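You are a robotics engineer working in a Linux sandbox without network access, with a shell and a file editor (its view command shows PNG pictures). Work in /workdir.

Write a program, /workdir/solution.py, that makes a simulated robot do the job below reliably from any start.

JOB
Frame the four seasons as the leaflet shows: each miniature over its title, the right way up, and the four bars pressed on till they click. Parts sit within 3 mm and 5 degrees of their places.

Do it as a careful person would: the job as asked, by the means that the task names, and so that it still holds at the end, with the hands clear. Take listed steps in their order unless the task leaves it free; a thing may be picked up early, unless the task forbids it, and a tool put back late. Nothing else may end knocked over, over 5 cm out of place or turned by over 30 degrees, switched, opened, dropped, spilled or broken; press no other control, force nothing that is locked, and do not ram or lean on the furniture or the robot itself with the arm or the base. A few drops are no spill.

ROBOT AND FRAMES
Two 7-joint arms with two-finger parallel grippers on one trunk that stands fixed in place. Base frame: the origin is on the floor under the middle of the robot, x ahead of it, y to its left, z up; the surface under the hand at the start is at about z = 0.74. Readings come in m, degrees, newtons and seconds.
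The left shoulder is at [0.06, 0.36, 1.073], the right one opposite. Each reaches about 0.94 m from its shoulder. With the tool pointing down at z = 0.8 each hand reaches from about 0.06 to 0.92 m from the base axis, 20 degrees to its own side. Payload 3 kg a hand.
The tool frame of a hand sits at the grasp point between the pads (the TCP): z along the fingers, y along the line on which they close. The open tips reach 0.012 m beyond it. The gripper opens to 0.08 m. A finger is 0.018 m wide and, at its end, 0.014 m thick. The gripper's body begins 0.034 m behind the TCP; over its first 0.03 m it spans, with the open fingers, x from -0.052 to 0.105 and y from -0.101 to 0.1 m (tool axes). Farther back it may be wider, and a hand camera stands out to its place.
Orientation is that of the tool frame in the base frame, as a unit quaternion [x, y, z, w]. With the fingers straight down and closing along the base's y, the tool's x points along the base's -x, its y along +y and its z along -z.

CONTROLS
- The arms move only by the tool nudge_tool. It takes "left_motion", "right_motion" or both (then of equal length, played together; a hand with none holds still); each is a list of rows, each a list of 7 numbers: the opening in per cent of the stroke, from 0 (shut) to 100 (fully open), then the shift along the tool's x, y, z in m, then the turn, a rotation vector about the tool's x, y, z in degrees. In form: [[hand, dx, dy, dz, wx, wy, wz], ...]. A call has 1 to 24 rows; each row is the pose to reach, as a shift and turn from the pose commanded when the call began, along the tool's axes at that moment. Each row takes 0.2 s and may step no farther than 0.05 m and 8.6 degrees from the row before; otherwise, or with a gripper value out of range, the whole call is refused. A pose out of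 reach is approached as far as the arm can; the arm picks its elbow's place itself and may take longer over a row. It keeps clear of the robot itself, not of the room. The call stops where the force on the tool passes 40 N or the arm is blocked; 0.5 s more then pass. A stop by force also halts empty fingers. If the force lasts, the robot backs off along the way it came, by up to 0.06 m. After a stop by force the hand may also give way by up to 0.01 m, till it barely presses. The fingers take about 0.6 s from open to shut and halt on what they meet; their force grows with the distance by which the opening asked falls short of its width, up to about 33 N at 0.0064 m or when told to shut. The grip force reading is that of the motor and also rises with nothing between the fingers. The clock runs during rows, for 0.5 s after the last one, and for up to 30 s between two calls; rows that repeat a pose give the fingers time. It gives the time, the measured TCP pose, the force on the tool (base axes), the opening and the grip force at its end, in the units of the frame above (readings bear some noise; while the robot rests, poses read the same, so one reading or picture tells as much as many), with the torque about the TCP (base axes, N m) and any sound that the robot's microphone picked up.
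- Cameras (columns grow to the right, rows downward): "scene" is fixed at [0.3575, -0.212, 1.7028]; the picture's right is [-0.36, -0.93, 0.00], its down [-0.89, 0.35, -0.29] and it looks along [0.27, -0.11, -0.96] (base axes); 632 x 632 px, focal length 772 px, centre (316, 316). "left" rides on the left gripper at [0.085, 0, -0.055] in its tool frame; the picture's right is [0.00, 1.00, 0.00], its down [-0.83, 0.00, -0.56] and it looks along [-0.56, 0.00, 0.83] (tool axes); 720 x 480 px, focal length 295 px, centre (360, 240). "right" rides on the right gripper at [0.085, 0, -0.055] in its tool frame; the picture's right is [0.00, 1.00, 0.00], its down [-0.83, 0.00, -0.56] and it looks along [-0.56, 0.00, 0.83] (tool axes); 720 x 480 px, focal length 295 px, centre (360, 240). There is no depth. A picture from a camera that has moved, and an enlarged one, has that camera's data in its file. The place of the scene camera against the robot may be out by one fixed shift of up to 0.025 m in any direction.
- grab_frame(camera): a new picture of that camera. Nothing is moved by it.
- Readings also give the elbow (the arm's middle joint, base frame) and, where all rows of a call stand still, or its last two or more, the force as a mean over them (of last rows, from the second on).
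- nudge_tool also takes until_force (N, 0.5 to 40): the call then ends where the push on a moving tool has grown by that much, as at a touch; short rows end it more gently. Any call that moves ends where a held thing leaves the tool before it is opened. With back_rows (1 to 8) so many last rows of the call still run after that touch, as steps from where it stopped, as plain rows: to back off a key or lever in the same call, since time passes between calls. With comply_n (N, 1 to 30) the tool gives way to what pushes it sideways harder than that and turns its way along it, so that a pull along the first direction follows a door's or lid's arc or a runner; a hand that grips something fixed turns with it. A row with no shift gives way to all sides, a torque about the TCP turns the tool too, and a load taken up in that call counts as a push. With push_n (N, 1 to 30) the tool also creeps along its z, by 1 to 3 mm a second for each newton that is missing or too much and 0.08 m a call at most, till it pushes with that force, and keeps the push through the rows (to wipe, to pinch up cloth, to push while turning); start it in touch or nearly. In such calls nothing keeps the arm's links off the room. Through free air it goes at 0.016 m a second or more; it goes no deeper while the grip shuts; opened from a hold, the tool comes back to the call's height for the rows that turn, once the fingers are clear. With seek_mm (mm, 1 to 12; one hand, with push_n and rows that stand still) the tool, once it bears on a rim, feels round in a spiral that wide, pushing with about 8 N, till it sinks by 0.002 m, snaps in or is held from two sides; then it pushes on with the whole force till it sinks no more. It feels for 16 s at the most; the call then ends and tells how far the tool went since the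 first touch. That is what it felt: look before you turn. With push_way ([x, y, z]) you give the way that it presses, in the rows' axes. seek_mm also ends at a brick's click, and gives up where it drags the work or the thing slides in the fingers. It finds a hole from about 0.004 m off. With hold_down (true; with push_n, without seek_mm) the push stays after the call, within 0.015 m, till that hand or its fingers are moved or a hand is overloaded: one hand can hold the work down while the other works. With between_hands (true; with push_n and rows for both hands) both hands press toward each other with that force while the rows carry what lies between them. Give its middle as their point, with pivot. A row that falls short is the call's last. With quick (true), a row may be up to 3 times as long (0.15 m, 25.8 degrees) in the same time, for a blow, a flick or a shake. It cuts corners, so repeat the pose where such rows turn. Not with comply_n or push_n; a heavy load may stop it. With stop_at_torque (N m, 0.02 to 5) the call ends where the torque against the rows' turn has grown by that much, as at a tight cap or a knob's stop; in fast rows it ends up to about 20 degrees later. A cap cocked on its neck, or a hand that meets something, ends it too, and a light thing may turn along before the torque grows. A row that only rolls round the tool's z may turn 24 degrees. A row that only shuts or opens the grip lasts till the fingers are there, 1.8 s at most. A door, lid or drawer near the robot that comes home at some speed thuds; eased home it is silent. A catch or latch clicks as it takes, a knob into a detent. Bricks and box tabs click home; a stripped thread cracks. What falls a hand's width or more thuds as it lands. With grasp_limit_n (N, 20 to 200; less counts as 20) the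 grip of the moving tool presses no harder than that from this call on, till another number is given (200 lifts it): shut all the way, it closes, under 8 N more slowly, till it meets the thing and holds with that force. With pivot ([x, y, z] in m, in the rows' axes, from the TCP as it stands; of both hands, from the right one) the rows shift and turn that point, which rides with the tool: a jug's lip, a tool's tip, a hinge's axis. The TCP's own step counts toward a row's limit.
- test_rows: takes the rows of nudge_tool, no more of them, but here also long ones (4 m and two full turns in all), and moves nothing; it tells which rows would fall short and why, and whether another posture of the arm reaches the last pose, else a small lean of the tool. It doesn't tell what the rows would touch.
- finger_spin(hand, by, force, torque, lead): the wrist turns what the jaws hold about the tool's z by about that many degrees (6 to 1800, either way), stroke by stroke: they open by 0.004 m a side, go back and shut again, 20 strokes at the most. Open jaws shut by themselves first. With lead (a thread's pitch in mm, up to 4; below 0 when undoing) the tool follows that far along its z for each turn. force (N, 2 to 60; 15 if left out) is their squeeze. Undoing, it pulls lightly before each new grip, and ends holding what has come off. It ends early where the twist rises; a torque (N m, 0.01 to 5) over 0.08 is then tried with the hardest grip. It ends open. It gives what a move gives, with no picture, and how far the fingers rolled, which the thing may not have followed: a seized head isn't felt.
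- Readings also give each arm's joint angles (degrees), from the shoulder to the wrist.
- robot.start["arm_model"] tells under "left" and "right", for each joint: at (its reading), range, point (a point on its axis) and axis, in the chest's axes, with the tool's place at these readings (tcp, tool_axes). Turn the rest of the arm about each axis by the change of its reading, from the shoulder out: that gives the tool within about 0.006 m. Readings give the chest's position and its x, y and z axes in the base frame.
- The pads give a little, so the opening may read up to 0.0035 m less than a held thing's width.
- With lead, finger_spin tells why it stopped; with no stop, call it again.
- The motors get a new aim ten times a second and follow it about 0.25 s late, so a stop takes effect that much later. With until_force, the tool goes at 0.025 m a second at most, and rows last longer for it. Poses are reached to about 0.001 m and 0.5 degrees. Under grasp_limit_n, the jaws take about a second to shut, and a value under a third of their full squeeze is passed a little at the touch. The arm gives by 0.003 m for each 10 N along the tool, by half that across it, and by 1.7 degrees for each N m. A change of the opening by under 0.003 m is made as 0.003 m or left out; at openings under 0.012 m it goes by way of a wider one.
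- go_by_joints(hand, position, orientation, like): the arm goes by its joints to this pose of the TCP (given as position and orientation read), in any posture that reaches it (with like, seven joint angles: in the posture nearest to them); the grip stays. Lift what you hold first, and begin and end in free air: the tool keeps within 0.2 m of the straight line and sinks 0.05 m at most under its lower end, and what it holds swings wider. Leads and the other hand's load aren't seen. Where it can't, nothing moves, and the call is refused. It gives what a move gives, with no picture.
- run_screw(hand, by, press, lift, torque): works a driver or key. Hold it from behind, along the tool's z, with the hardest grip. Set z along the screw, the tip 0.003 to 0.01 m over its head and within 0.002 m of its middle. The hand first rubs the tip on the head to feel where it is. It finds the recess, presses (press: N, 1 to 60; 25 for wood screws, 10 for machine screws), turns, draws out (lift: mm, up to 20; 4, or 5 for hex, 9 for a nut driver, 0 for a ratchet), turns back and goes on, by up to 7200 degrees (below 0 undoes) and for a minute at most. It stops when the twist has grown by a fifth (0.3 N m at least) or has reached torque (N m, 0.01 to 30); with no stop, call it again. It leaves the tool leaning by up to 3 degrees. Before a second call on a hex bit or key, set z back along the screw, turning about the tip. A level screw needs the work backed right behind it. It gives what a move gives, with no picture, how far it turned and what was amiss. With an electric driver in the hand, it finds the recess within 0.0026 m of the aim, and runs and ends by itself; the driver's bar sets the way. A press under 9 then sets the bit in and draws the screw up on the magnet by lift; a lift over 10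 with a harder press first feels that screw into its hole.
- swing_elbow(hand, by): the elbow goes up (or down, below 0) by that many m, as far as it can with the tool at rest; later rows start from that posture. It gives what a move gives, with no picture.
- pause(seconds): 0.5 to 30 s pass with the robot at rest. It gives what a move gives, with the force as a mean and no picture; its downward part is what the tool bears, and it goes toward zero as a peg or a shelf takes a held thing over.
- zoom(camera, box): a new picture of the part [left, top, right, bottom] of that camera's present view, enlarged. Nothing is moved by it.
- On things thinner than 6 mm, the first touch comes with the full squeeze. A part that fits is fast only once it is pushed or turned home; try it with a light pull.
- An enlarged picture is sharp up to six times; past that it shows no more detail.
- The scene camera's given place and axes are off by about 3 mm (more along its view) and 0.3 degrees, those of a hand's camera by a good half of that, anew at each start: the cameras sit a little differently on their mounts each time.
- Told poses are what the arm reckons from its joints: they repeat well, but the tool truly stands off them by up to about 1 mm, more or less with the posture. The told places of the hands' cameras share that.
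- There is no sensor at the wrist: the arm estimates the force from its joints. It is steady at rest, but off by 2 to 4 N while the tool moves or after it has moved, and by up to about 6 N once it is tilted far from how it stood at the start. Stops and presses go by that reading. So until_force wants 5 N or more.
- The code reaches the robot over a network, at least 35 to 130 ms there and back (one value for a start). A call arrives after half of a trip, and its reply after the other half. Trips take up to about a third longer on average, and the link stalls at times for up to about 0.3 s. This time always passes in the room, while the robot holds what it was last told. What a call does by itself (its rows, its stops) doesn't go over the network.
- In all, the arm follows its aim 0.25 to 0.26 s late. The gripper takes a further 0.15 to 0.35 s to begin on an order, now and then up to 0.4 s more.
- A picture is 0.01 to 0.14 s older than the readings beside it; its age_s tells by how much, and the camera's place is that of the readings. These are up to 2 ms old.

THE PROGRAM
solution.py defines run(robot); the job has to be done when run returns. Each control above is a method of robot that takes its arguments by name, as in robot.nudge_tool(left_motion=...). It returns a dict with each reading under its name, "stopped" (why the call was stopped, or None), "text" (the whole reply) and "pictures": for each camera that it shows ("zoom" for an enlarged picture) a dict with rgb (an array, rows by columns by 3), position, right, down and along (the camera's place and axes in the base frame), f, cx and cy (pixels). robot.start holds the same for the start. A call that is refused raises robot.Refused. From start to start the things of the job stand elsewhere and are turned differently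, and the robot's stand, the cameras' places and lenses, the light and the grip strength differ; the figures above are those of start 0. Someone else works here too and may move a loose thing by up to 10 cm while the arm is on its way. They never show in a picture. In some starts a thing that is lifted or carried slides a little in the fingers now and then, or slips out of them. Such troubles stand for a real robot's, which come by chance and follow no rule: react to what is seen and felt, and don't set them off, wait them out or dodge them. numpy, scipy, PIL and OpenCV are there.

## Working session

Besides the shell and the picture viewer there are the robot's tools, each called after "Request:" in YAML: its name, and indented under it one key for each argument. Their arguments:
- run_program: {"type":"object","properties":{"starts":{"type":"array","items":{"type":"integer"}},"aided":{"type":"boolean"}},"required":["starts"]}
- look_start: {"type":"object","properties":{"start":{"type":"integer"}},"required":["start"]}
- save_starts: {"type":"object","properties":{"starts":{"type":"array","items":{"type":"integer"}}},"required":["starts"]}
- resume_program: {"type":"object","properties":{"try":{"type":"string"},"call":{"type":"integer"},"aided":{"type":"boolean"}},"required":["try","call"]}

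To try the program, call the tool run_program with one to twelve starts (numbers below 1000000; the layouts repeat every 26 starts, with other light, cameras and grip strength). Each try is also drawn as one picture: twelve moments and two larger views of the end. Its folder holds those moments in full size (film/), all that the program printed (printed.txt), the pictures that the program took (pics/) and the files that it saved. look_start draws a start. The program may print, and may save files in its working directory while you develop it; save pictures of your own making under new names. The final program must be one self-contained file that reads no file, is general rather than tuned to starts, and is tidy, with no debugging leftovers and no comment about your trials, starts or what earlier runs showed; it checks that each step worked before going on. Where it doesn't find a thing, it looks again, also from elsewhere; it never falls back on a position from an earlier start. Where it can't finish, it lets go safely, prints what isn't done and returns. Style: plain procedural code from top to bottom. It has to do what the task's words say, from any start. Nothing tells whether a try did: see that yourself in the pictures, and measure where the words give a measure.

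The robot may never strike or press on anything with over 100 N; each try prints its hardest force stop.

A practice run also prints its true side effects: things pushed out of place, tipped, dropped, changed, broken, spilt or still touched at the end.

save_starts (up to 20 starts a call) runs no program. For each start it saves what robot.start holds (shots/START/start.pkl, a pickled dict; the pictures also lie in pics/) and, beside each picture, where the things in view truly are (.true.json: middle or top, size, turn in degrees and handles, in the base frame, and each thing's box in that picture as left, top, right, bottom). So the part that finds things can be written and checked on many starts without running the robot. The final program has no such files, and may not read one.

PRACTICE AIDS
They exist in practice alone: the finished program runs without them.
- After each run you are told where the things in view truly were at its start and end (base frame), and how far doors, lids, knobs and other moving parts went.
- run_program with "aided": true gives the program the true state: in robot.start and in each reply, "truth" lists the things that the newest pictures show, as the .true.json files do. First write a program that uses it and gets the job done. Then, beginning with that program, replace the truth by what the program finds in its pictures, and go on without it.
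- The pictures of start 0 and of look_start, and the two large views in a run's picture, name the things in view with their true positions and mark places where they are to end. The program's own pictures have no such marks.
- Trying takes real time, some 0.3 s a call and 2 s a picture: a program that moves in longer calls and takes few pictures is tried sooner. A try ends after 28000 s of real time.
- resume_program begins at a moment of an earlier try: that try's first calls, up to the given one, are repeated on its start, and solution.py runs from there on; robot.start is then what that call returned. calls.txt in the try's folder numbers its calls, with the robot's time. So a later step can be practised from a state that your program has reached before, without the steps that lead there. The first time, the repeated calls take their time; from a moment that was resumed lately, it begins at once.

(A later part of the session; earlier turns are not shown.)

View /workdir/dev/a.png

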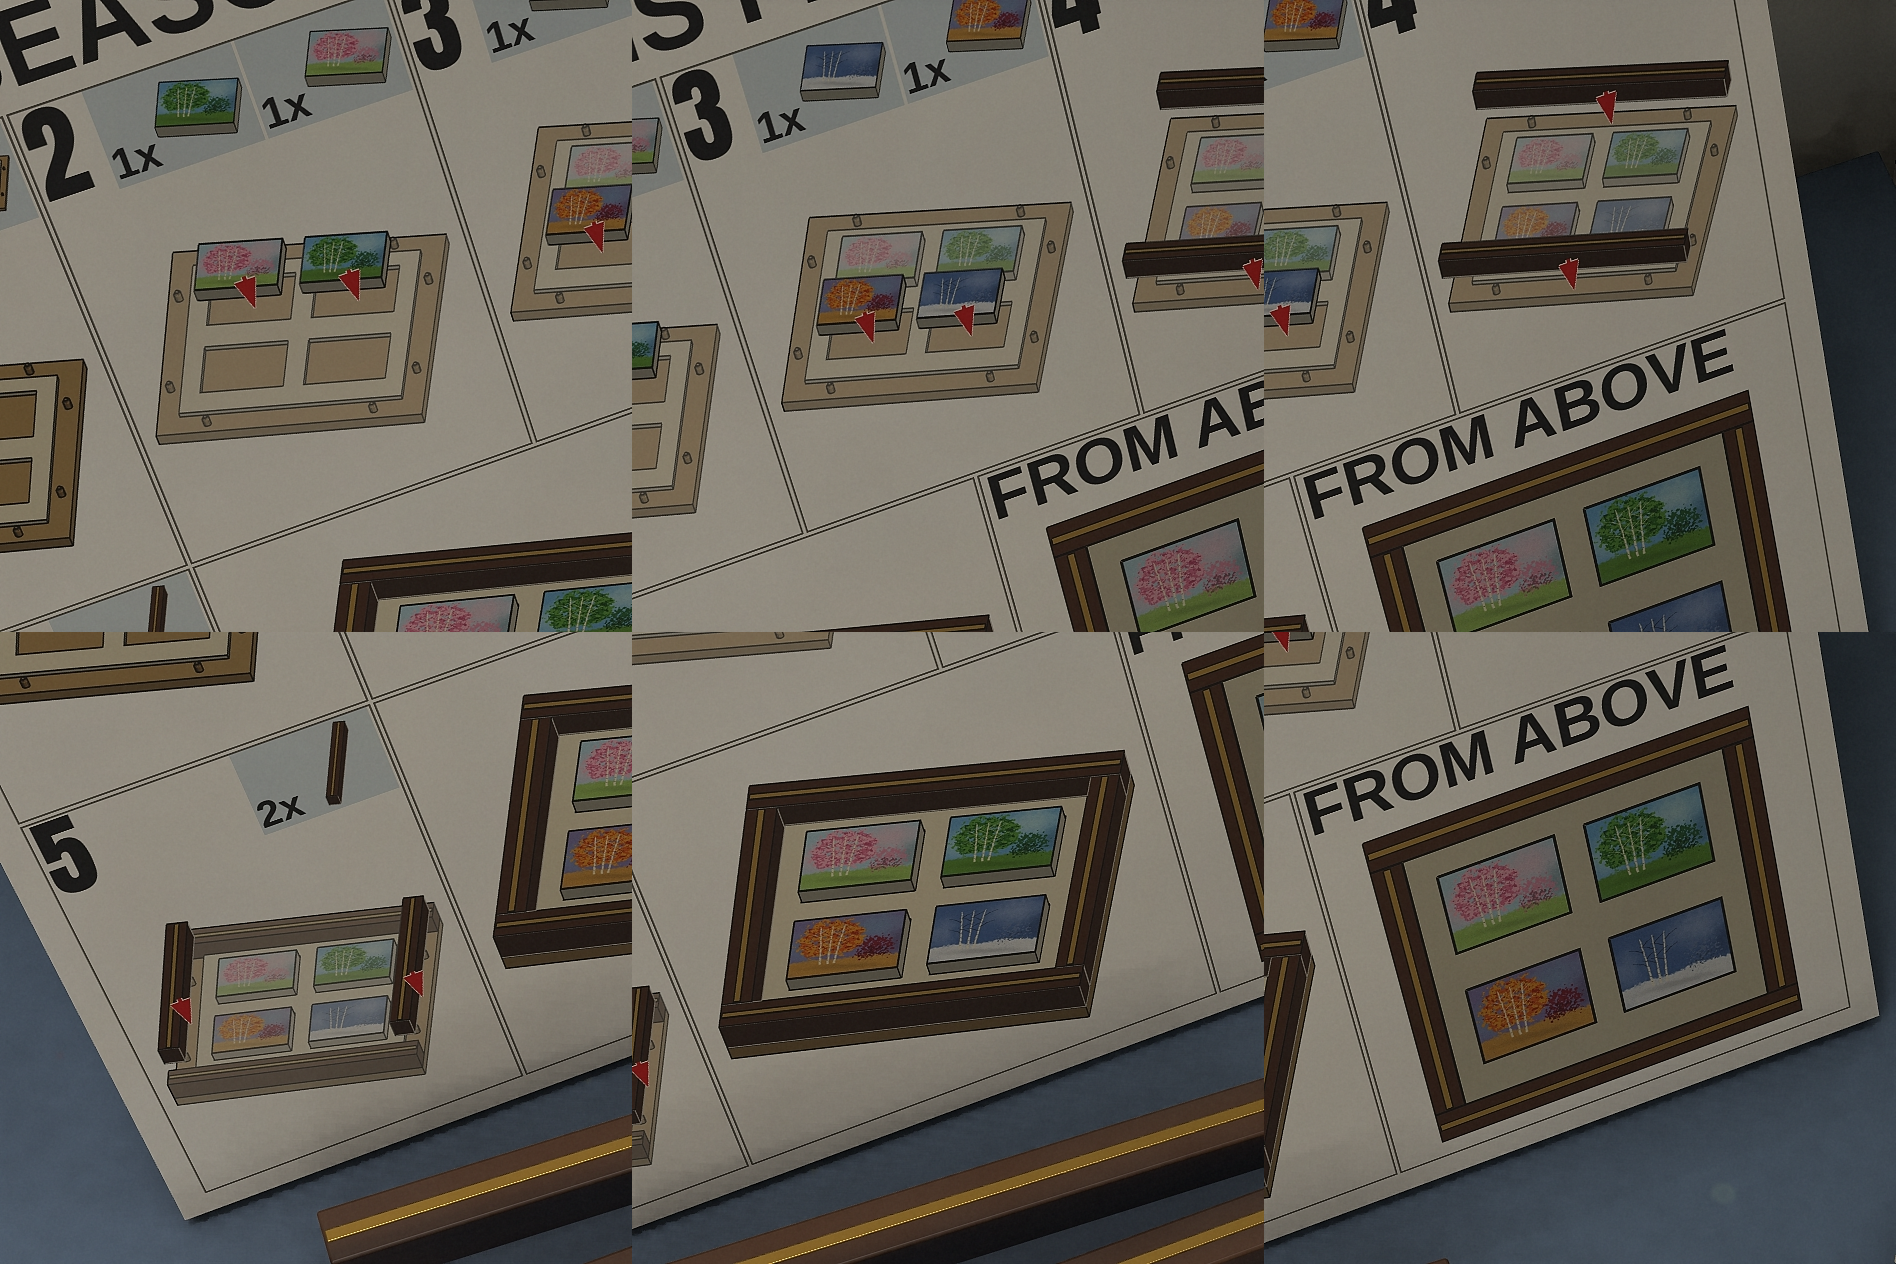

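View /workdir/dev/b.png

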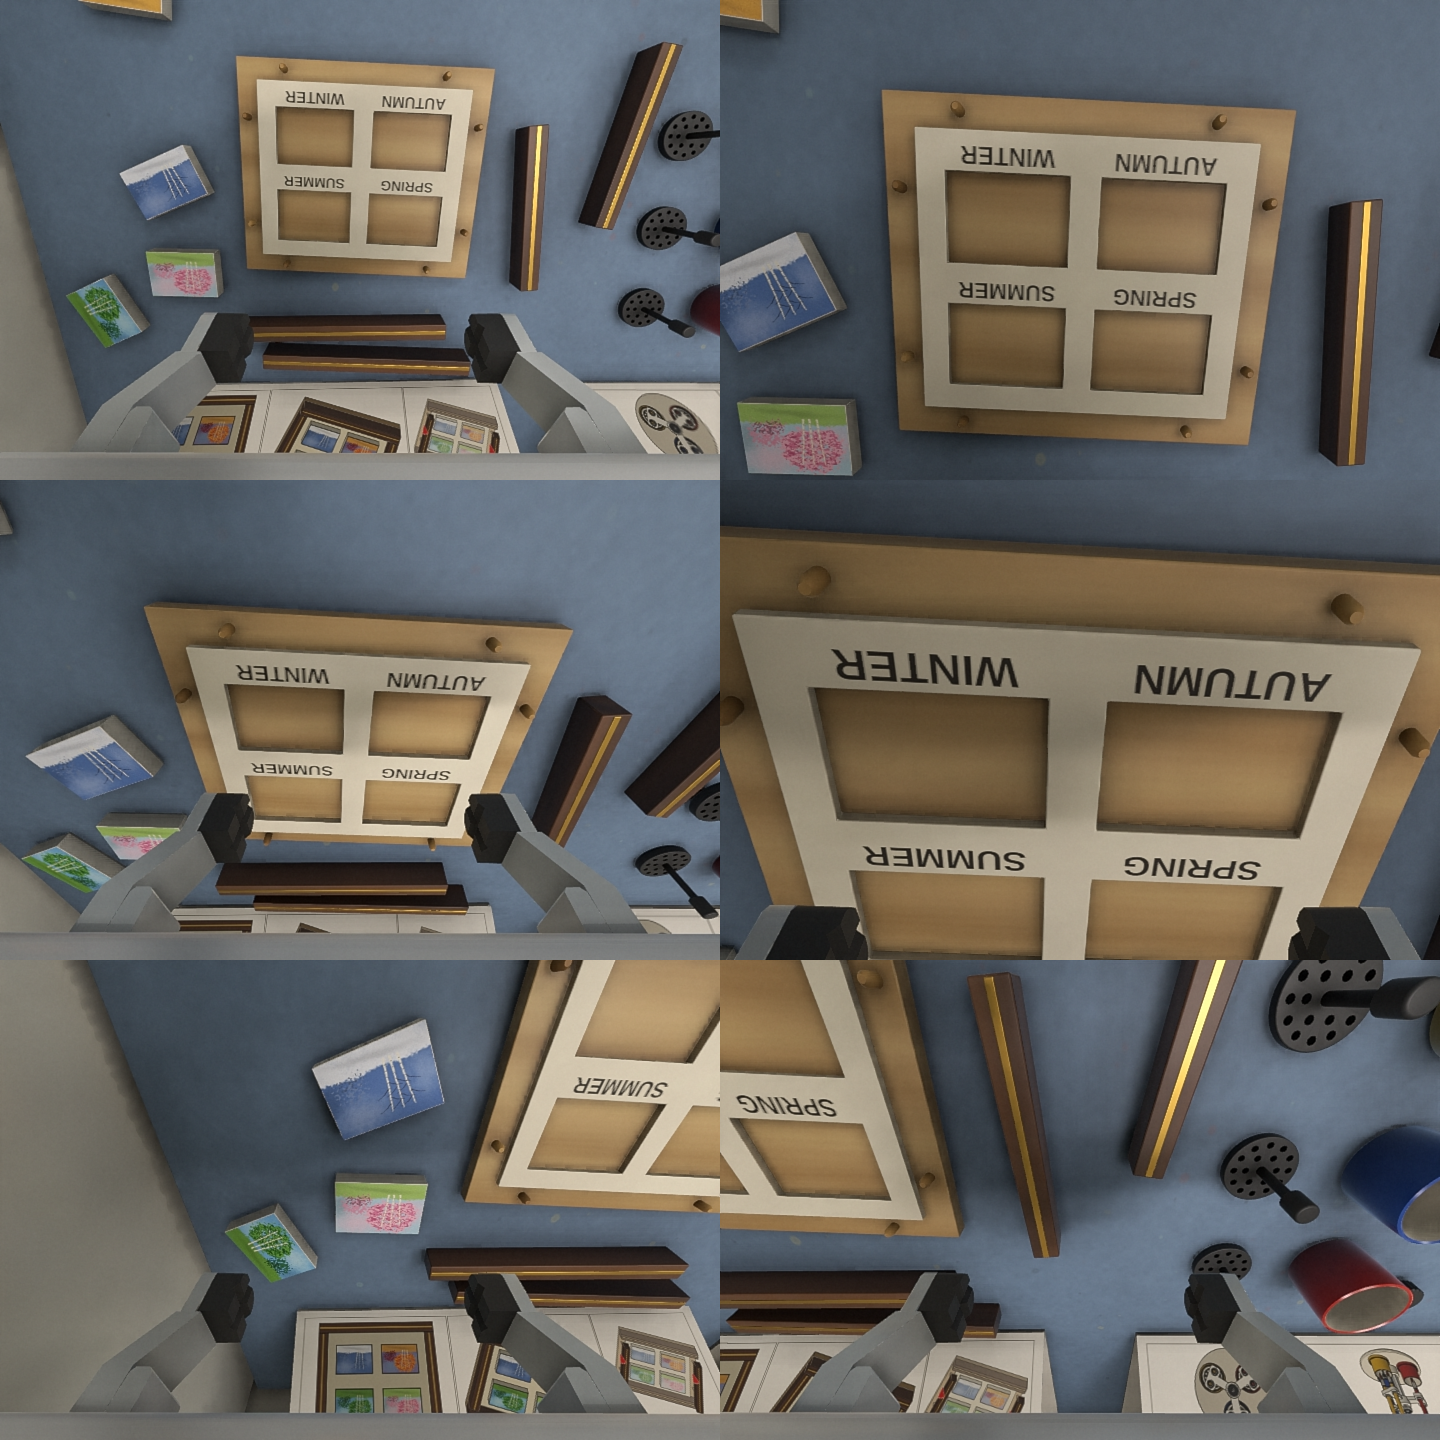

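```bash
cd /workdir; cat > dev/lay.py <<'E'
import pickle, numpy as np, cv2, json
def truth(s):
    T={}
    for c in ['scene','left','right']:
        for t in json.load(open(f'/workdir/shots/{s%26}/pics/000_{c}.true.json'))['things']:
            T[(t['name'],tuple(t['centre']))]=t
    return list(T.values())
if __name__=='__main__':
  for s in range(26):
    T=truth(s)
    L=[t for t in T if 'leaflet' in t['name']]
    far=sorted([(round(float(np.hypot(t['centre'][0]-.06,t['centre'][1]+.36)),3),t['name'][:6]) for t in T if 'bar' in t['name'] or 'mini' in t['name']])[::-1][:4]
    print(s,far,[(l['name'],l['centre'],l['size'],l['yaw'],l['tilt'],l['foot_top_z']) for l in L],[ (t['centre'][:2],t['yaw']) for t in T if 'grid' in t['name']][:1])
E
python3 dev/lay.py; grep -o "{'name': 'frame leaflet[^}]*}" runs/003_start0/printed.txt | head -2
cat > dev/ortho.py <<'E'
import pickle, numpy as np, cv2, sys
def proj(c,P):
    d=P-c['position']; z=d@c['along']
    return np.stack([c['cx']+c['f']*(d@c['right'])/z,c['cy']+c['f']*(d@c['down'])/z],-1),z
def ortho(c,z,x0,x1,y0,y1,res):
    X,Y=np.meshgrid(np.arange(x1,x0,-res),np.arange(y1,y0,-res),indexing='ij')
    uv,d=proj(c,np.stack([X,Y,np.full_like(X,z)],-1))
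    uv[d<0]=-10
    return cv2.remap(c['rgb'],(uv[...,0]-.5).astype('f4'),(uv[...,1]-.5).astype('f4'),cv2.INTER_LINEAR)
if __name__=='__main__':
    ims=[]
    for s in [2,9,13,14,23,7,8,16,3]:
        d=pickle.load(open(f'shots/{s}/start.pkl','rb'))
        im=ortho(d['pictures']['right'],0.74,0.25,1.1,-0.75,0.15,0.0015)
        for x in np.arange(0.3,1.1,0.1): 
            r=int((1.1-x)/.0015); im[r,::4]=255; cv2.putText(im,f'{x:.1f}',(0,r),0,.4,(255,255,0))
        for y in np.arange(-.7,.15,0.1): 
            r=int((.15-y)/.0015); im[::4,r]=255; cv2.putText(im,f'{y:.1f}',(r,560),0,.4,(255,255,0))
        cv2.putText(im,str(s),(30,530),0,1,(255,255,0),2)
        ims.append(im)
    cv2.imwrite('dev/a.png',np.vstack([np.hstack(ims[i*3:i*3+3]) for i in range(3)])[...,::-1])
E
python3 dev/ortho.py
```

```text
0 [(0.75, 'long f'), (0.707, 'long f'), (0.7, 'summer'), (0.641, 'spring')] [] [([0.565, 0.062], 90.0)]
1 [(0.756, 'long f'), (0.707, 'summer'), (0.7, 'long f'), (0.66, 'spring')] [] [([0.565, 0.062], 90.0)]
2 [(0.852, 'long f'), (0.779, 'long f'), (0.774, 'summer'), (0.748, 'spring')] [] [([0.665, 0.062], 90.0)]
3 [(0.782, 'long f'), (0.766, 'summer'), (0.755, 'long f'), (0.702, 'spring')] [] [([0.615, 0.112], 90.0)]
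4 [(0.802, 'long f'), (0.781, 'short '), (0.779, 'summer'), (0.738, 'long f')] [] [([0.615, 0.112], 90.0)]
5 [(0.807, 'long f'), (0.765, 'long f'), (0.757, 'summer'), (0.73, 'short ')] [] [([0.615, 0.112], 90.0)]
6 [(0.811, 'long f'), (0.772, 'short '), (0.766, 'long f'), (0.758, 'summer')] [] [([0.615, 0.112], 90.0)]
7 [(0.802, 'spring'), (0.796, 'long f'), (0.783, 'summer'), (0.78, 'short ')] [] [([0.665, 0.062], 90.0)]
8 [(0.746, 'summer'), (0.734, 'long f'), (0.684, 'long f'), (0.657, 'short ')] [] [([0.565, 0.012], 90.0)]
9 [(0.849, 'long f'), (0.82, 'summer'), (0.791, 'long f'), (0.765, 'short ')] [] [([0.665, 0.112], 90.0)]
10 [(0.807, 'long f'), (0.776, 'summer'), (0.751, 'long f'), (0.698, 'spring')] [] [([0.615, 0.112], 90.0)]
11 [(0.807, 'long f'), (0.777, 'short '), (0.771, 'summer'), (0.771, 'long f')] [] [([0.703, 0.112], 90.0)]
12 [(0.758, 'long f'), (0.73, 'long f'), (0.717, 'short '), (0.712, 'summer')] [] [([0.565, 0.112], 90.0)]
13 [(0.83, 'long f'), (0.816, 'long f'), (0.767, 'summer'), (0.74, 'spring')] [] [([0.665, 0.112], 90.0)]
14 [(0.849, 'summer'), (0.828, 'long f'), (0.774, 'long f'), (0.75, 'short ')] [] [([0.665, 0.112], 90.0)]
15 [(0.749, 'long f'), (0.72, 'short '), (0.716, 'summer'), (0.696, 'long f')] [] [([0.565, 0.112], 90.0)]
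16 [(0.799, 'long f'), (0.764, 'long f'), (0.755, 'summer'), (0.681, 'spring')] [] [([0.615, 0.062], 90.0)]
17 [(0.787, 'long f'), (0.722, 'long f'), (0.695, 'spring'), (0.677, 'short ')] [] [([0.615, 0.112], 90.0)]
18 [(0.807, 'long f'), (0.775, 'summer'), (0.771, 'long f'), (0.705, 'short ')] [] [([0.703, 0.112], 90.0)]
19 [(0.762, 'long f'), (0.735, 'short '), (0.725, 'summer'), (0.725, 'long f')] [] [([0.653, 0.112], 90.0)]
20 [(0.785, 'long f'), (0.76, 'summer'), (0.717, 'long f'), (0.7, 'short ')] [] [([0.703, 0.112], 90.0)]
21 [(0.806, 'long f'), (0.776, 'long f'), (0.765, 'summer'), (0.738, 'spring')] [] [([0.615, 0.112], 90.0)]
22 [(0.867, 'long f'), (0.811, 'long f'), (0.781, 'short '), (0.775, 'spring')] [] [([0.665, 0.112], 90.0)]
23 [(0.862, 'long f'), (0.818, 'long f'), (0.801, 'spring'), (0.768, 'summer')] [] [([0.665, 0.112], 90.0)]
24 [(0.809, 'long f'), (0.765, 'short '), (0.763, 'long f'), (0.715, 'summer')] [] [([0.615, 0.112], 90.0)]
25 [(0.758, 'long f'), (0.719, 'short '), (0.712, 'long f'), (0.698, 'summer')] [] [([0.565, 0.112], 90.0)]
```

View /workdir/dev/a.png

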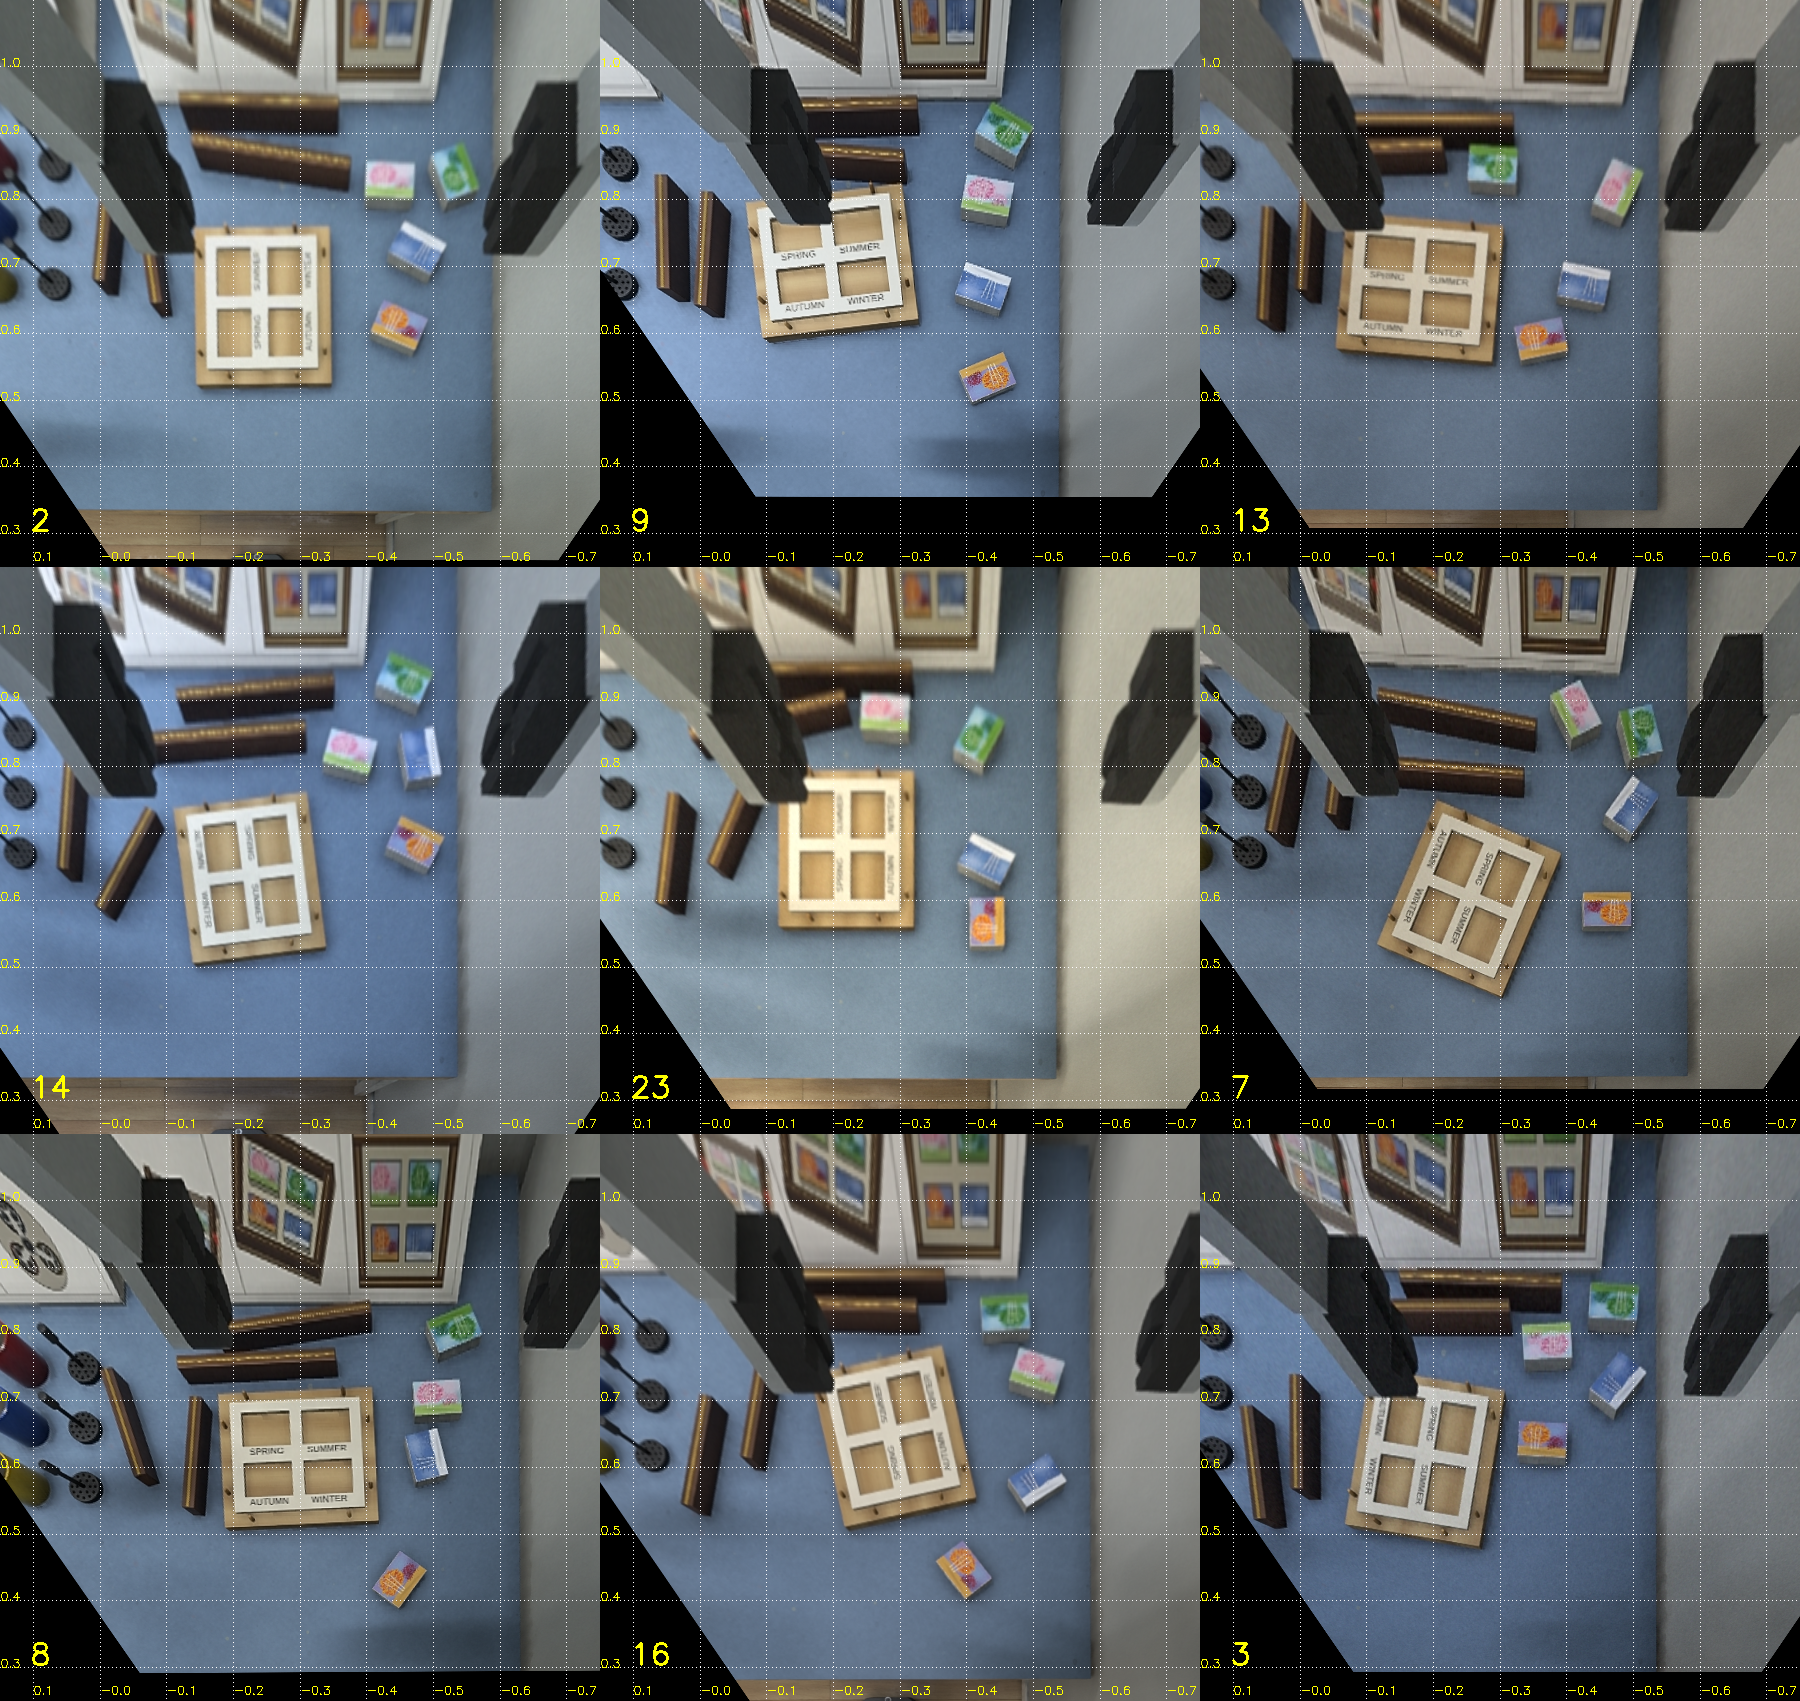

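```bash
cd /workdir; cat > dev/base.py <<'E'
import numpy as np, cv2, pickle
from scipy.spatial.transform import Rotation as Rot

def pose(r,h):
    return np.array(r[h+'_position']), Rot.from_quat(r[h+'_orientation'])
def move(robot,r,h,p,R,g=100,**kw):
    p0,R0=pose(r,h)
    d=R0.inv().apply(np.array(p)-p0); w=(R0.inv()*R).as_rotvec(degrees=True)
    n=int(max(1,np.ceil(np.linalg.norm(d)/0.04),np.ceil(np.linalg.norm(w)/8)))
    rows=[[g,*(d*k/n),*(w*k/n)] for k in range(1,n+1)]
    rows=[[float(v) for v in x] for x in rows]
    return robot.nudge_tool(**{h+'_motion':rows},**kw)
def down(yaw,pitch=0,roll=0):
    return Rot.from_euler('z',yaw,degrees=True)*Rot.from_euler('y',pitch,degrees=True)*Rot.from_euler('x',roll,degrees=True)*Rot.from_quat([0,1,0,0])
def proj(c,P):
    d=np.asarray(P)-c['position']; z=d@c['along']
    return np.stack([c['cx']+c['f']*(d@c['right'])/z,c['cy']+c['f']*(d@c['down'])/z],-1)
LOG=[]
def shot(robot,tag,cam,box=None):
    r=robot.grab_frame(camera=cam) if box is None else robot.zoom(camera=cam,box=[int(v) for v in box])
    c=list(r['pictures'].values())[0]
    LOG.append((tag,c,{k:v for k,v in r.items() if k!='pictures'}))
    return c
def zoom_on(robot,tag,c,P,m=10,cam='right'):
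    uv=proj(c,P); lo=np.maximum(uv.min(0)-m,0); hi=np.minimum(uv.max(0)+m,[c['rgb'].shape[1],c['rgb'].shape[0]])
    return shot(robot,tag,cam,[*lo,*hi])
def corners(t):
    a=np.radians(t['yaw']); R=np.array([[np.cos(a),-np.sin(a),0],[np.sin(a),np.cos(a),0],[0,0,1]])
    return np.array([R@(np.array(t['size'])*[i,j,k]/2)+t['centre'] for i in(-1,1) for j in (-1,1) for k in (-1,1)])
E
cat dev/base.py > solution.py; cat >> solution.py <<'E'
def run(robot):
    r=robot.start
    T={t['name']:t for t in r['truth']}
    B=corners(T['frame backboard'])
    r=move(robot,r,'left',[0.45,0.3,1.08],down(0))
    k=0
    for p,R in [([0.66,-0.24,0.92],down(0,30)),([0.53,-0.24,0.86],down(0,0)),([0.60,-0.28,0.88],down(90,0)),([0.60,-0.20,0.92],down(90,30)),([0.65,-0.24,0.88],down(170,0)),([0.55,-0.24,0.92],down(170,30)),([0.60,-0.28,0.92],down(60,0)),([0.60,-0.20,0.88],down(-60,0))]:
        r=move(robot,r,'right',p,R); r=move(robot,r,'right',p,R)
        print(r['right_position'],r['right_joint angles'],r['stopped'])
        c=shot(robot,f'b{k}','right'); zoom_on(robot,f'b{k}z',c,B)
        if k in(0,1):
            zoom_on(robot,f'b{k}p',c,[[0.50,-0.33,0.752],[0.50,-0.26,0.752],[0.56,-0.33,0.752]])
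        k+=1
    for n in ['autumn','winter','spring','summer']:
        t=T[n+' miniature']; p=np.array(t['centre'])+[0.03,0.04,0.14]
        r=move(robot,r,'right',p,down(0,25)); c=shot(robot,n,'right'); zoom_on(robot,n+'z',c,corners(t))
    r=move(robot,r,'right',[0.62,-0.08,0.86],down(0,0)); c=shot(robot,'bar','right')
    zoom_on(robot,'barz',c,[[0.55,-0.1,0.74],[0.55,-0.06,0.74],[0.6,-0.08,0.77]])
    r=move(robot,r,'right',[0.62,-0.15,0.95],down(0,0))
    print(robot.test_rows(right_motion=[[100,-0.2,0,0.18,0,0,0],[100,-0.26,0,0.18,0,0,0]]))
    r=move(robot,r,'left',[0.55,0.2,0.95],down(-90,-50))
    c=shot(robot,'side','left'); shot(robot,'sidez','left',[200,0,600,300])
    r=move(robot,r,'right',[0.62,-0.15,0.95],down(90,0))
    c=shot(robot,'side2','left'); shot(robot,'side2z','left',[200,0,600,300])
    print(r['text'])
    pickle.dump(LOG,open('P.pkl','wb'))
E
```

```text
(no output)
```

Request:
run_program:
  starts: [0]
  aided: true

```text
start 0: the program ran to its end; ended at 50 s after 58 calls; force stops 0; side effects: none; picture: runs/004_start0/film.png
truly, at the start (base frame, m): frame backboard middle [0.601, -0.242, 0.752], turned -93.0 degrees; autumn miniature middle [0.44, -0.436, 0.748], turned 82.0 degrees; winter miniature middle [0.607, -0.427, 0.748], turned -68.0 degrees; spring miniature middle [0.698, -0.424, 0.748], turned -92.0 degrees; summer miniature middle [0.743, -0.513, 0.748], turned 24.0 degrees; long frame bar middle [0.761, -0.265, 0.752], turned -89.0 degrees; short frame bar middle [0.635, -0.079, 0.752], turned 95.0 degrees; long frame bar middle [0.8, -0.236, 0.752], turned -92.0 degrees; short frame bar middle [0.572, 0.001, 0.752], turned -99.0 degrees; rinsing grid middle [0.565, 0.062, 0.767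], turned 90.0 degrees; rinsing grid middle [0.653, 0.062, 0.767], turned 90.0 degrees; yellow rinsing cup middle [0.565, 0.145, 0.762], turned 90.0 degrees; blue rinsing cup middle [0.653, 0.145, 0.762], turned 90.0 degrees; rinsing grid middle [0.741, 0.062, 0.767], turned 90.0 degrees; red rinsing cup middle [0.741, 0.145, 0.762], turned 90.0 degrees; black thumb nut middle [0.77, 0.215, 0.748], turned 90.0 degrees
truly, at the end (base frame, m): frame backboard middle [0.601, -0.242, 0.752], turned -93.0 degrees; autumn miniature middle [0.44, -0.436, 0.748], turned 82.0 degrees; winter miniature middle [0.607, -0.427, 0.748], turned -68.0 degrees; spring miniature middle [0.698, -0.424, 0.748], turned -92.0 degrees; summer miniature middle [0.743, -0.513, 0.748], turned 24.0 degrees; long frame bar middle [0.761, -0.265, 0.752], turned -89.0 degrees; short frame bar middle [0.635, -0.079, 0.752], turned 95.0 degrees; long frame bar middle [0.8, -0.236, 0.752], turned -92.0 degrees; short frame bar middle [0.572, 0.001, 0.752], turned -99.0 degrees; yellow rinsing cup middle [0.565, 0.145, 0.762], turned 90.0 degrees; blue rinsing cup middle [0.653, 0.145, 0.762], turned 90.0 degrees; brush washer base middle [0.625, 0.3, 0.758], turned -90.0 degrees; rinsing grid middle [0.565, 0.062, 0.767], turned 90.0 degrees; rinsing grid middle [0.653, 0.062, 0.767], turned 90.0 degrees; red rinsing cup middle [0.741, 0.145, 0.762], turned 90.0 degrees; black thumb nut middle [0.77, 0.215, 0.748], turned 90.0 degrees
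0.068, 0.048, 0.016], 'yaw': 24.0, 'tilt': 0, 'foot_top_z': [0.74, 0.756]}, {'name': 'long frame bar', 'centre': [0.761, -0.265, 0.752], 'size': [0.224, 0.018, 0.024], 'yaw': -89.0, 'tilt': 0, 'foot_top_z': [0.74, 0.764]}, {'name': 'short frame bar', 'centre': [0.635, -0.079, 0.752], 'size': [0.018, 0.157, 0.024], 'yaw': 95.0, 'tilt': 0, 'foot_top_z': [0.74, 0.764]}, {'name': 'long frame bar', 'centre': [0.8, -0.236, 0.752], 'size': [0.224, 0.018, 0.024], 'yaw': -92.0, 'tilt': 0, 'foot_top_z': [0.74, 0.764]}, {'name': 'short frame bar', 'centre': [0.572, 0.001, 0.752], 'size': [0.018, 0.157, 0.024], 'yaw': -99.0, 'tilt': 0, 'foot_top_z': [0.74, 0.764]}, {'name': 'rinsing grid', 'centre': [0.653, 0.062, 0.767], 'size': [0.044, 0.044, 0.054], 'yaw': 90.0, 'tilt': 0, 'foot_top_z': [0.74, 0.794]}, {'name': 'rinsing grid', 'centre': [0.565, 0.062, 0.767], 'size': [0.044, 0.044, 0.054], 'yaw': 90.0, 'tilt': 0, 'foot_top_z': [0.74, 0.794]}, {'name': 'rinsing grid', 'centre': [0.741, 0.062, 0.767], 'size': [0.044, 0.044, 0.054], 'yaw': 90.0, 'tilt': 0, 'foot_top_z': [0.74, 0.794]}, {'name': 'blue rinsing cup', 'centre': [0.653, 0.145, 0.762], 'size': [0.054, 0.054, 0.045], 'yaw': 90.0, 'tilt': 0, 'foot_top_z': [0.74, 0.785]}, {'name': 'yellow rinsing cup', 'centre': [0.565, 0.145, 0.762], 'size': [0.054, 0.054, 0.045], 'yaw': 90.0, 'tilt': 0, 'foot_top_z': [0.74, 0.785]}, {'name': 'frame leaflet', 'centre': [0.934, -0.293, 0.873], 'size': [0.42, 0.193, 0.265], 'yaw': -89.0, 'tilt': 0, 'foot_top_z': [0.74, 1.005]}, {'name': 'red rinsing cup', 'centre': [0.741, 0.145, 0.762], 'size': [0.054, 0.054, 0.045], 'yaw': 90.0, 'tilt': 0, 'foot_top_z': [0.74, 0.785]}], 'pictures': {}}
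time_s: 49.4
left_position: [0.5495, 0.2009, 0.9506]
left_orientation: [0.64, 0.641, -0.299, 0.299]
left_ft_force: [0.7, 0.9, -0.1]
left_ft_torque: [-0.06, 0.25, 0.08]
left_gripper_width: 0.08
left_gripper_force: 0.0
left_joint angles: [57.3, 12.0, -53.8, 133.5, 72.1, 64.8, -134.7]
left_elbow: [0.1769, 0.3009, 1.372]
right_position: [0.6195, -0.1495, 0.9496]
right_orientation: [-0.706, 0.708, -0.001, -0.003]
right_ft_force: [-2.1, -1.9, 0.6]
right_ft_torque: [0.32, -0.29, -0.01]
right_gripper_width: 0.08
right_gripper_force: 0.1
right_joint angles: [-5.1, 18.6, 27.1, 115.0, -11.4, 49.1, -61.5]
right_elbow: [0.2329, -0.3382, 1.349]
right joints allow a turn about the tool's z of: [190.0, -170.0]
chest position: [0.0001, 0.0, 1.073]
chest axes: [[1.0, 0.0, 0.0], [0.0, 1.0, 0.0], [0.0, 0.0, 1.0]]
```

```bash
cd /workdir; cut -c1-700 runs/004_start0/printed.txt | head -10; cat > dev/show.py <<'E'
import pickle,sys,cv2,numpy as np
L=pickle.load(open(sys.argv[1],'rb')); D={t:c for t,c,r in L}
cols=int(sys.argv[2]); I=[D[t]['rgb'] for t in sys.argv[3:]]
I=[cv2.resize(i,(720,480)) if i.shape[:2]!=(480,720) else i for i in I]
while len(I)%cols: I.append(I[0]*0)
cv2.imwrite('/workdir/dev/a.png',np.vstack([np.hstack(I[i:i+cols]) for i in range(0,len(I),cols)])[...,::-1])
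E
python3 dev/show.py runs/004_start0/P.pkl 2 b0z b1p autumnz summerz barz sidez side2z side2
```

```text
[0.6598, -0.2403, 0.9197] [0.0, 40.2, 12.9, 80.7, -2.3, 89.7, 12.6] None
[0.5305, -0.2398, 0.8602] [0.2, 11.8, 13.4, 140.2, -5.6, 28.7, 18.2] None
[0.6001, -0.2807, 0.8797] [-15.5, 17.9, 23.5, 128.2, -11.9, 35.6, -73.3] None
[0.5994, -0.2006, 0.9197] [6.6, 21.6, 18.7, 113.5, -37.6, 65.2, -42.9] None
[0.6497, -0.2403, 0.8793] [-23.1, 29.4, 35.9, 115.1, -25.1, 43.1, -141.7] None
[0.55, -0.2402, 0.9207] [-13.8, 4.1, 21.8, 144.6, -73.3, 10.6, -91.8] None
[0.5996, -0.2801, 0.9196] [-14.0, 12.7, 22.4, 127.8, -7.6, 40.4, -46.5] None
[0.6001, -0.1997, 0.8798] [9.7, 19.0, 6.7, 124.4, -3.5, 36.9, 78.9] None
{'stopped': None, 'text': 'right hand would fall short: row 2 (row 2: the arm is stretched; short by 0.047 m and 0.0 degrees; no clear posture reaches the last pose from here)', 'right hand would fall short': 'row 2 (row 2: the arm is stretched; short by 0.047 m and 0.0 degrees; no clear posture reaches the last pose from here)', 'truth': [{'name': 'frame backboard', 'centre': [0.601, -0.242, 0.752], 'size': [0.224, 0.194, 0.024], 'yaw': -93.0, 'tilt': 0, 'foot_top_z': [0.74, 0.764]}, {'name': 'autumn miniature', 'centre': [0.44, -0.436, 0.748], 'size': [0.068, 0.048, 0.016], 'yaw': 82.0, 'tilt': 0, 'foot_top_z': [0.74, 0.756]}, {'name': 'winter miniature', 'centre': [0.607, -0.427, 0.748], 
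time_s: 49.4
```

View /workdir/dev/a.png

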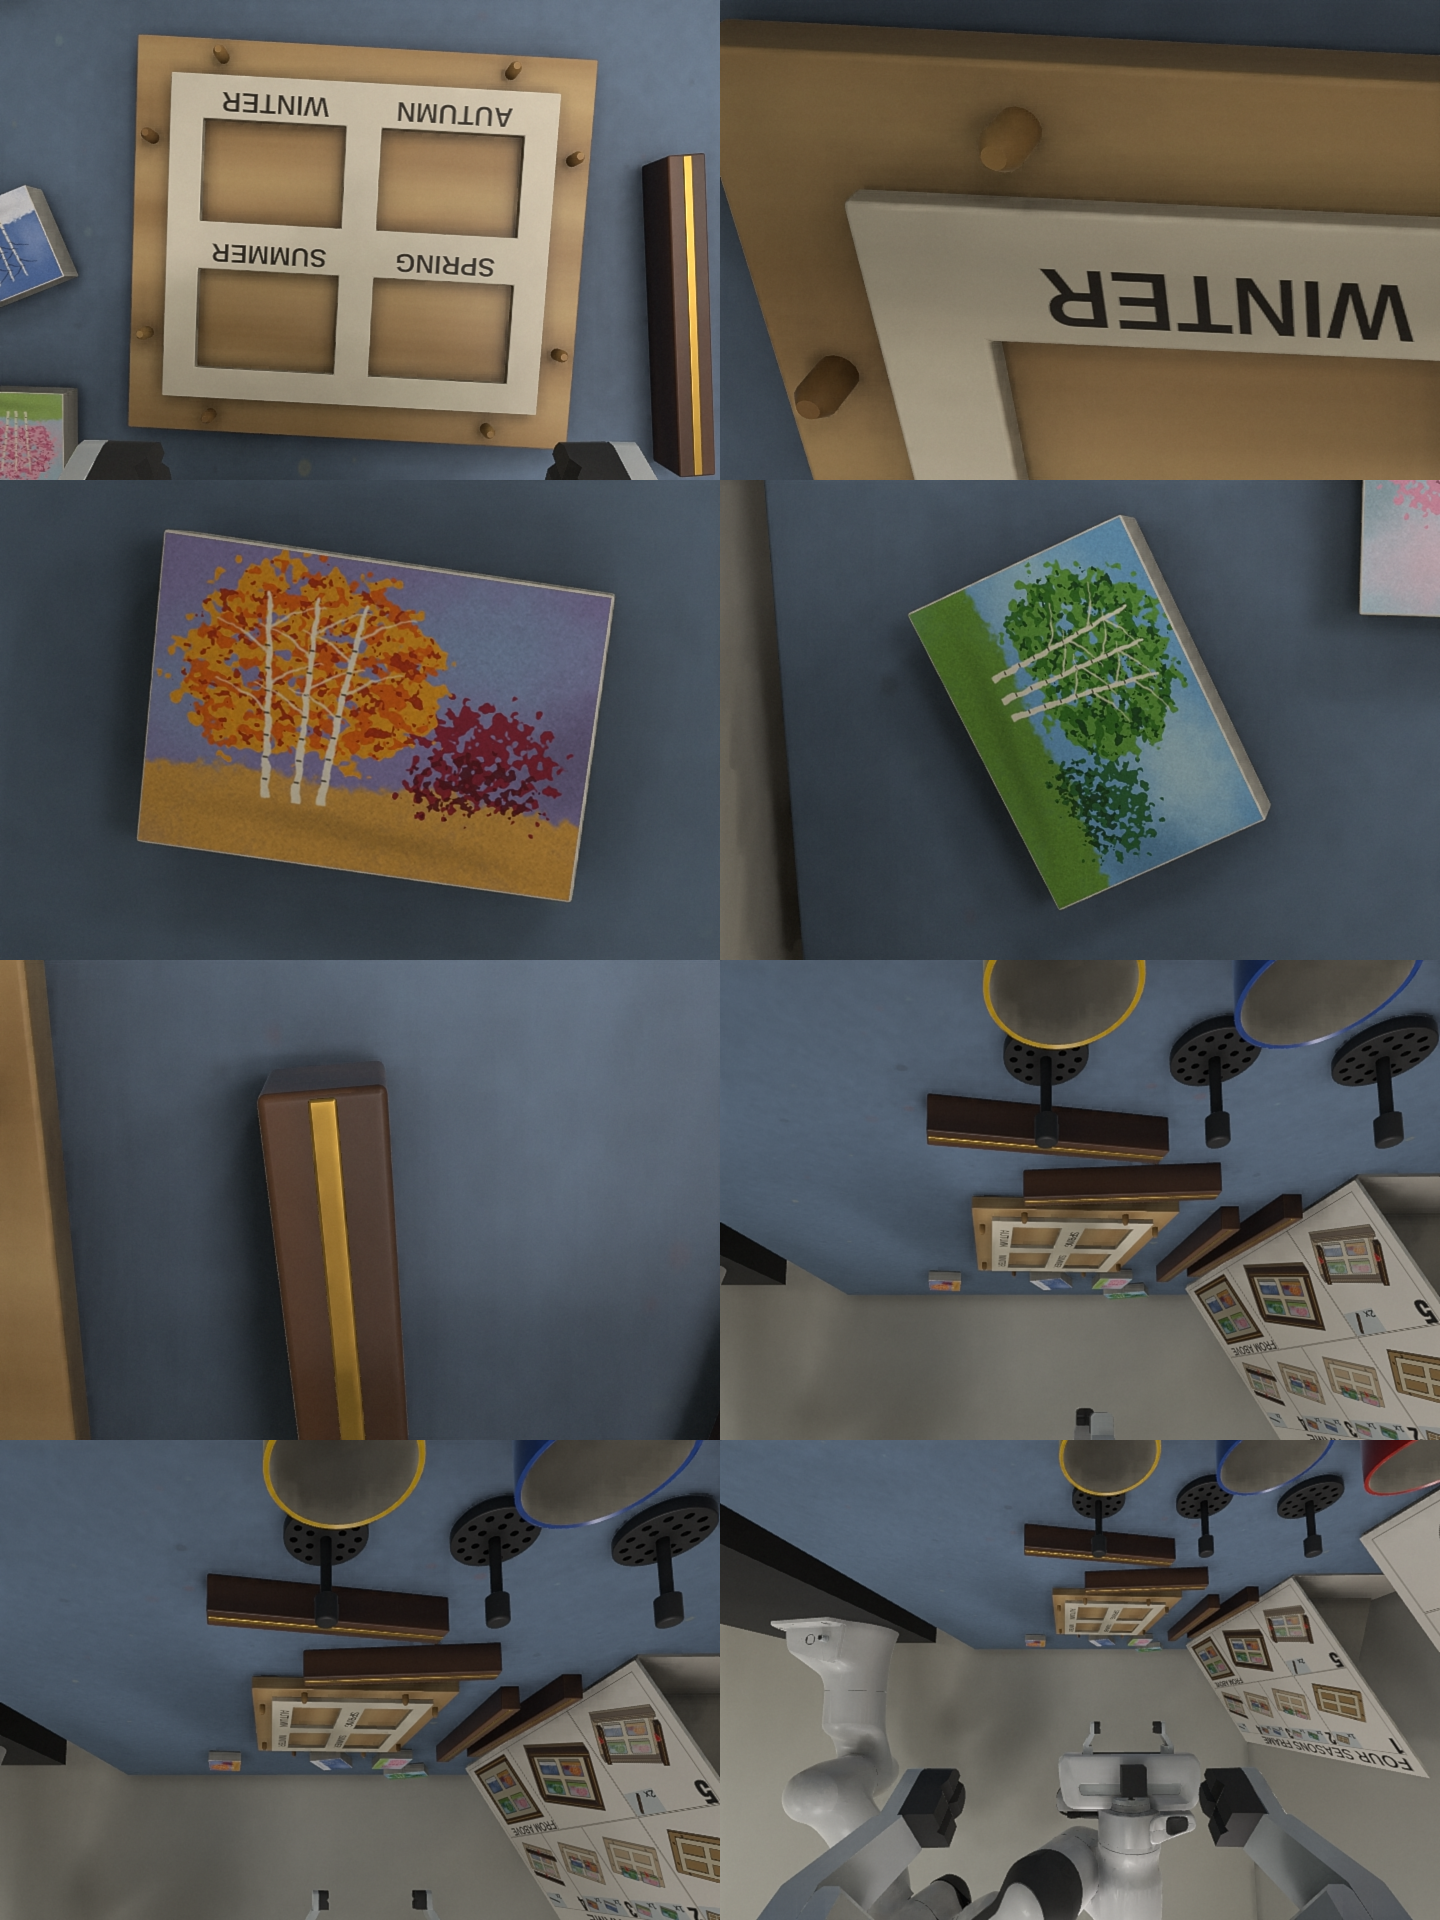

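```bash
cd /workdir; cat > dev/o2.py <<'E'
import pickle,numpy as np,cv2,sys
sys.path.insert(0,'dev')
from base import proj
L=pickle.load(open('runs/004_start0/P.pkl','rb')); D={t:c for t,c,r in L}
def ortho(c,x,y,yaw,z,hx,hy,res):
    a=np.radians(yaw); U,V=np.meshgrid(np.arange(-hx,hx,res)+res/2,np.arange(hy,-hy,-res)-res/2)
    P=np.stack([x+U*np.cos(a)-V*np.sin(a),y+U*np.sin(a)+V*np.cos(a),np.full_like(U,z)],-1)
    uv=proj(c,P)
    return cv2.remap(c['rgb'],(uv[...,0]-.5).astype('f4'),(uv[...,1]-.5).astype('f4'),cv2.INTER_LINEAR)
if __name__=='__main__':
    im=ortho(D['b0z'],.601,-.242,-93,.756,.125,.11,.00025)
    for k in range(-120,121,10):
        c=int(500+k*4); im[::8,c]=255; cv2.putText(im,str(k),(c-10,12),0,.35,(255,255,0))
    for k in range(-100,101,10):
        c=int(440-k*4); im[c,::8]=255; cv2.putText(im,str(k),(0,c),0,.35,(255,255,0))
    cv2.imwrite('dev/a.png',im[...,::-1])
E
python3 dev/o2.py
```

```text
(no output)
```

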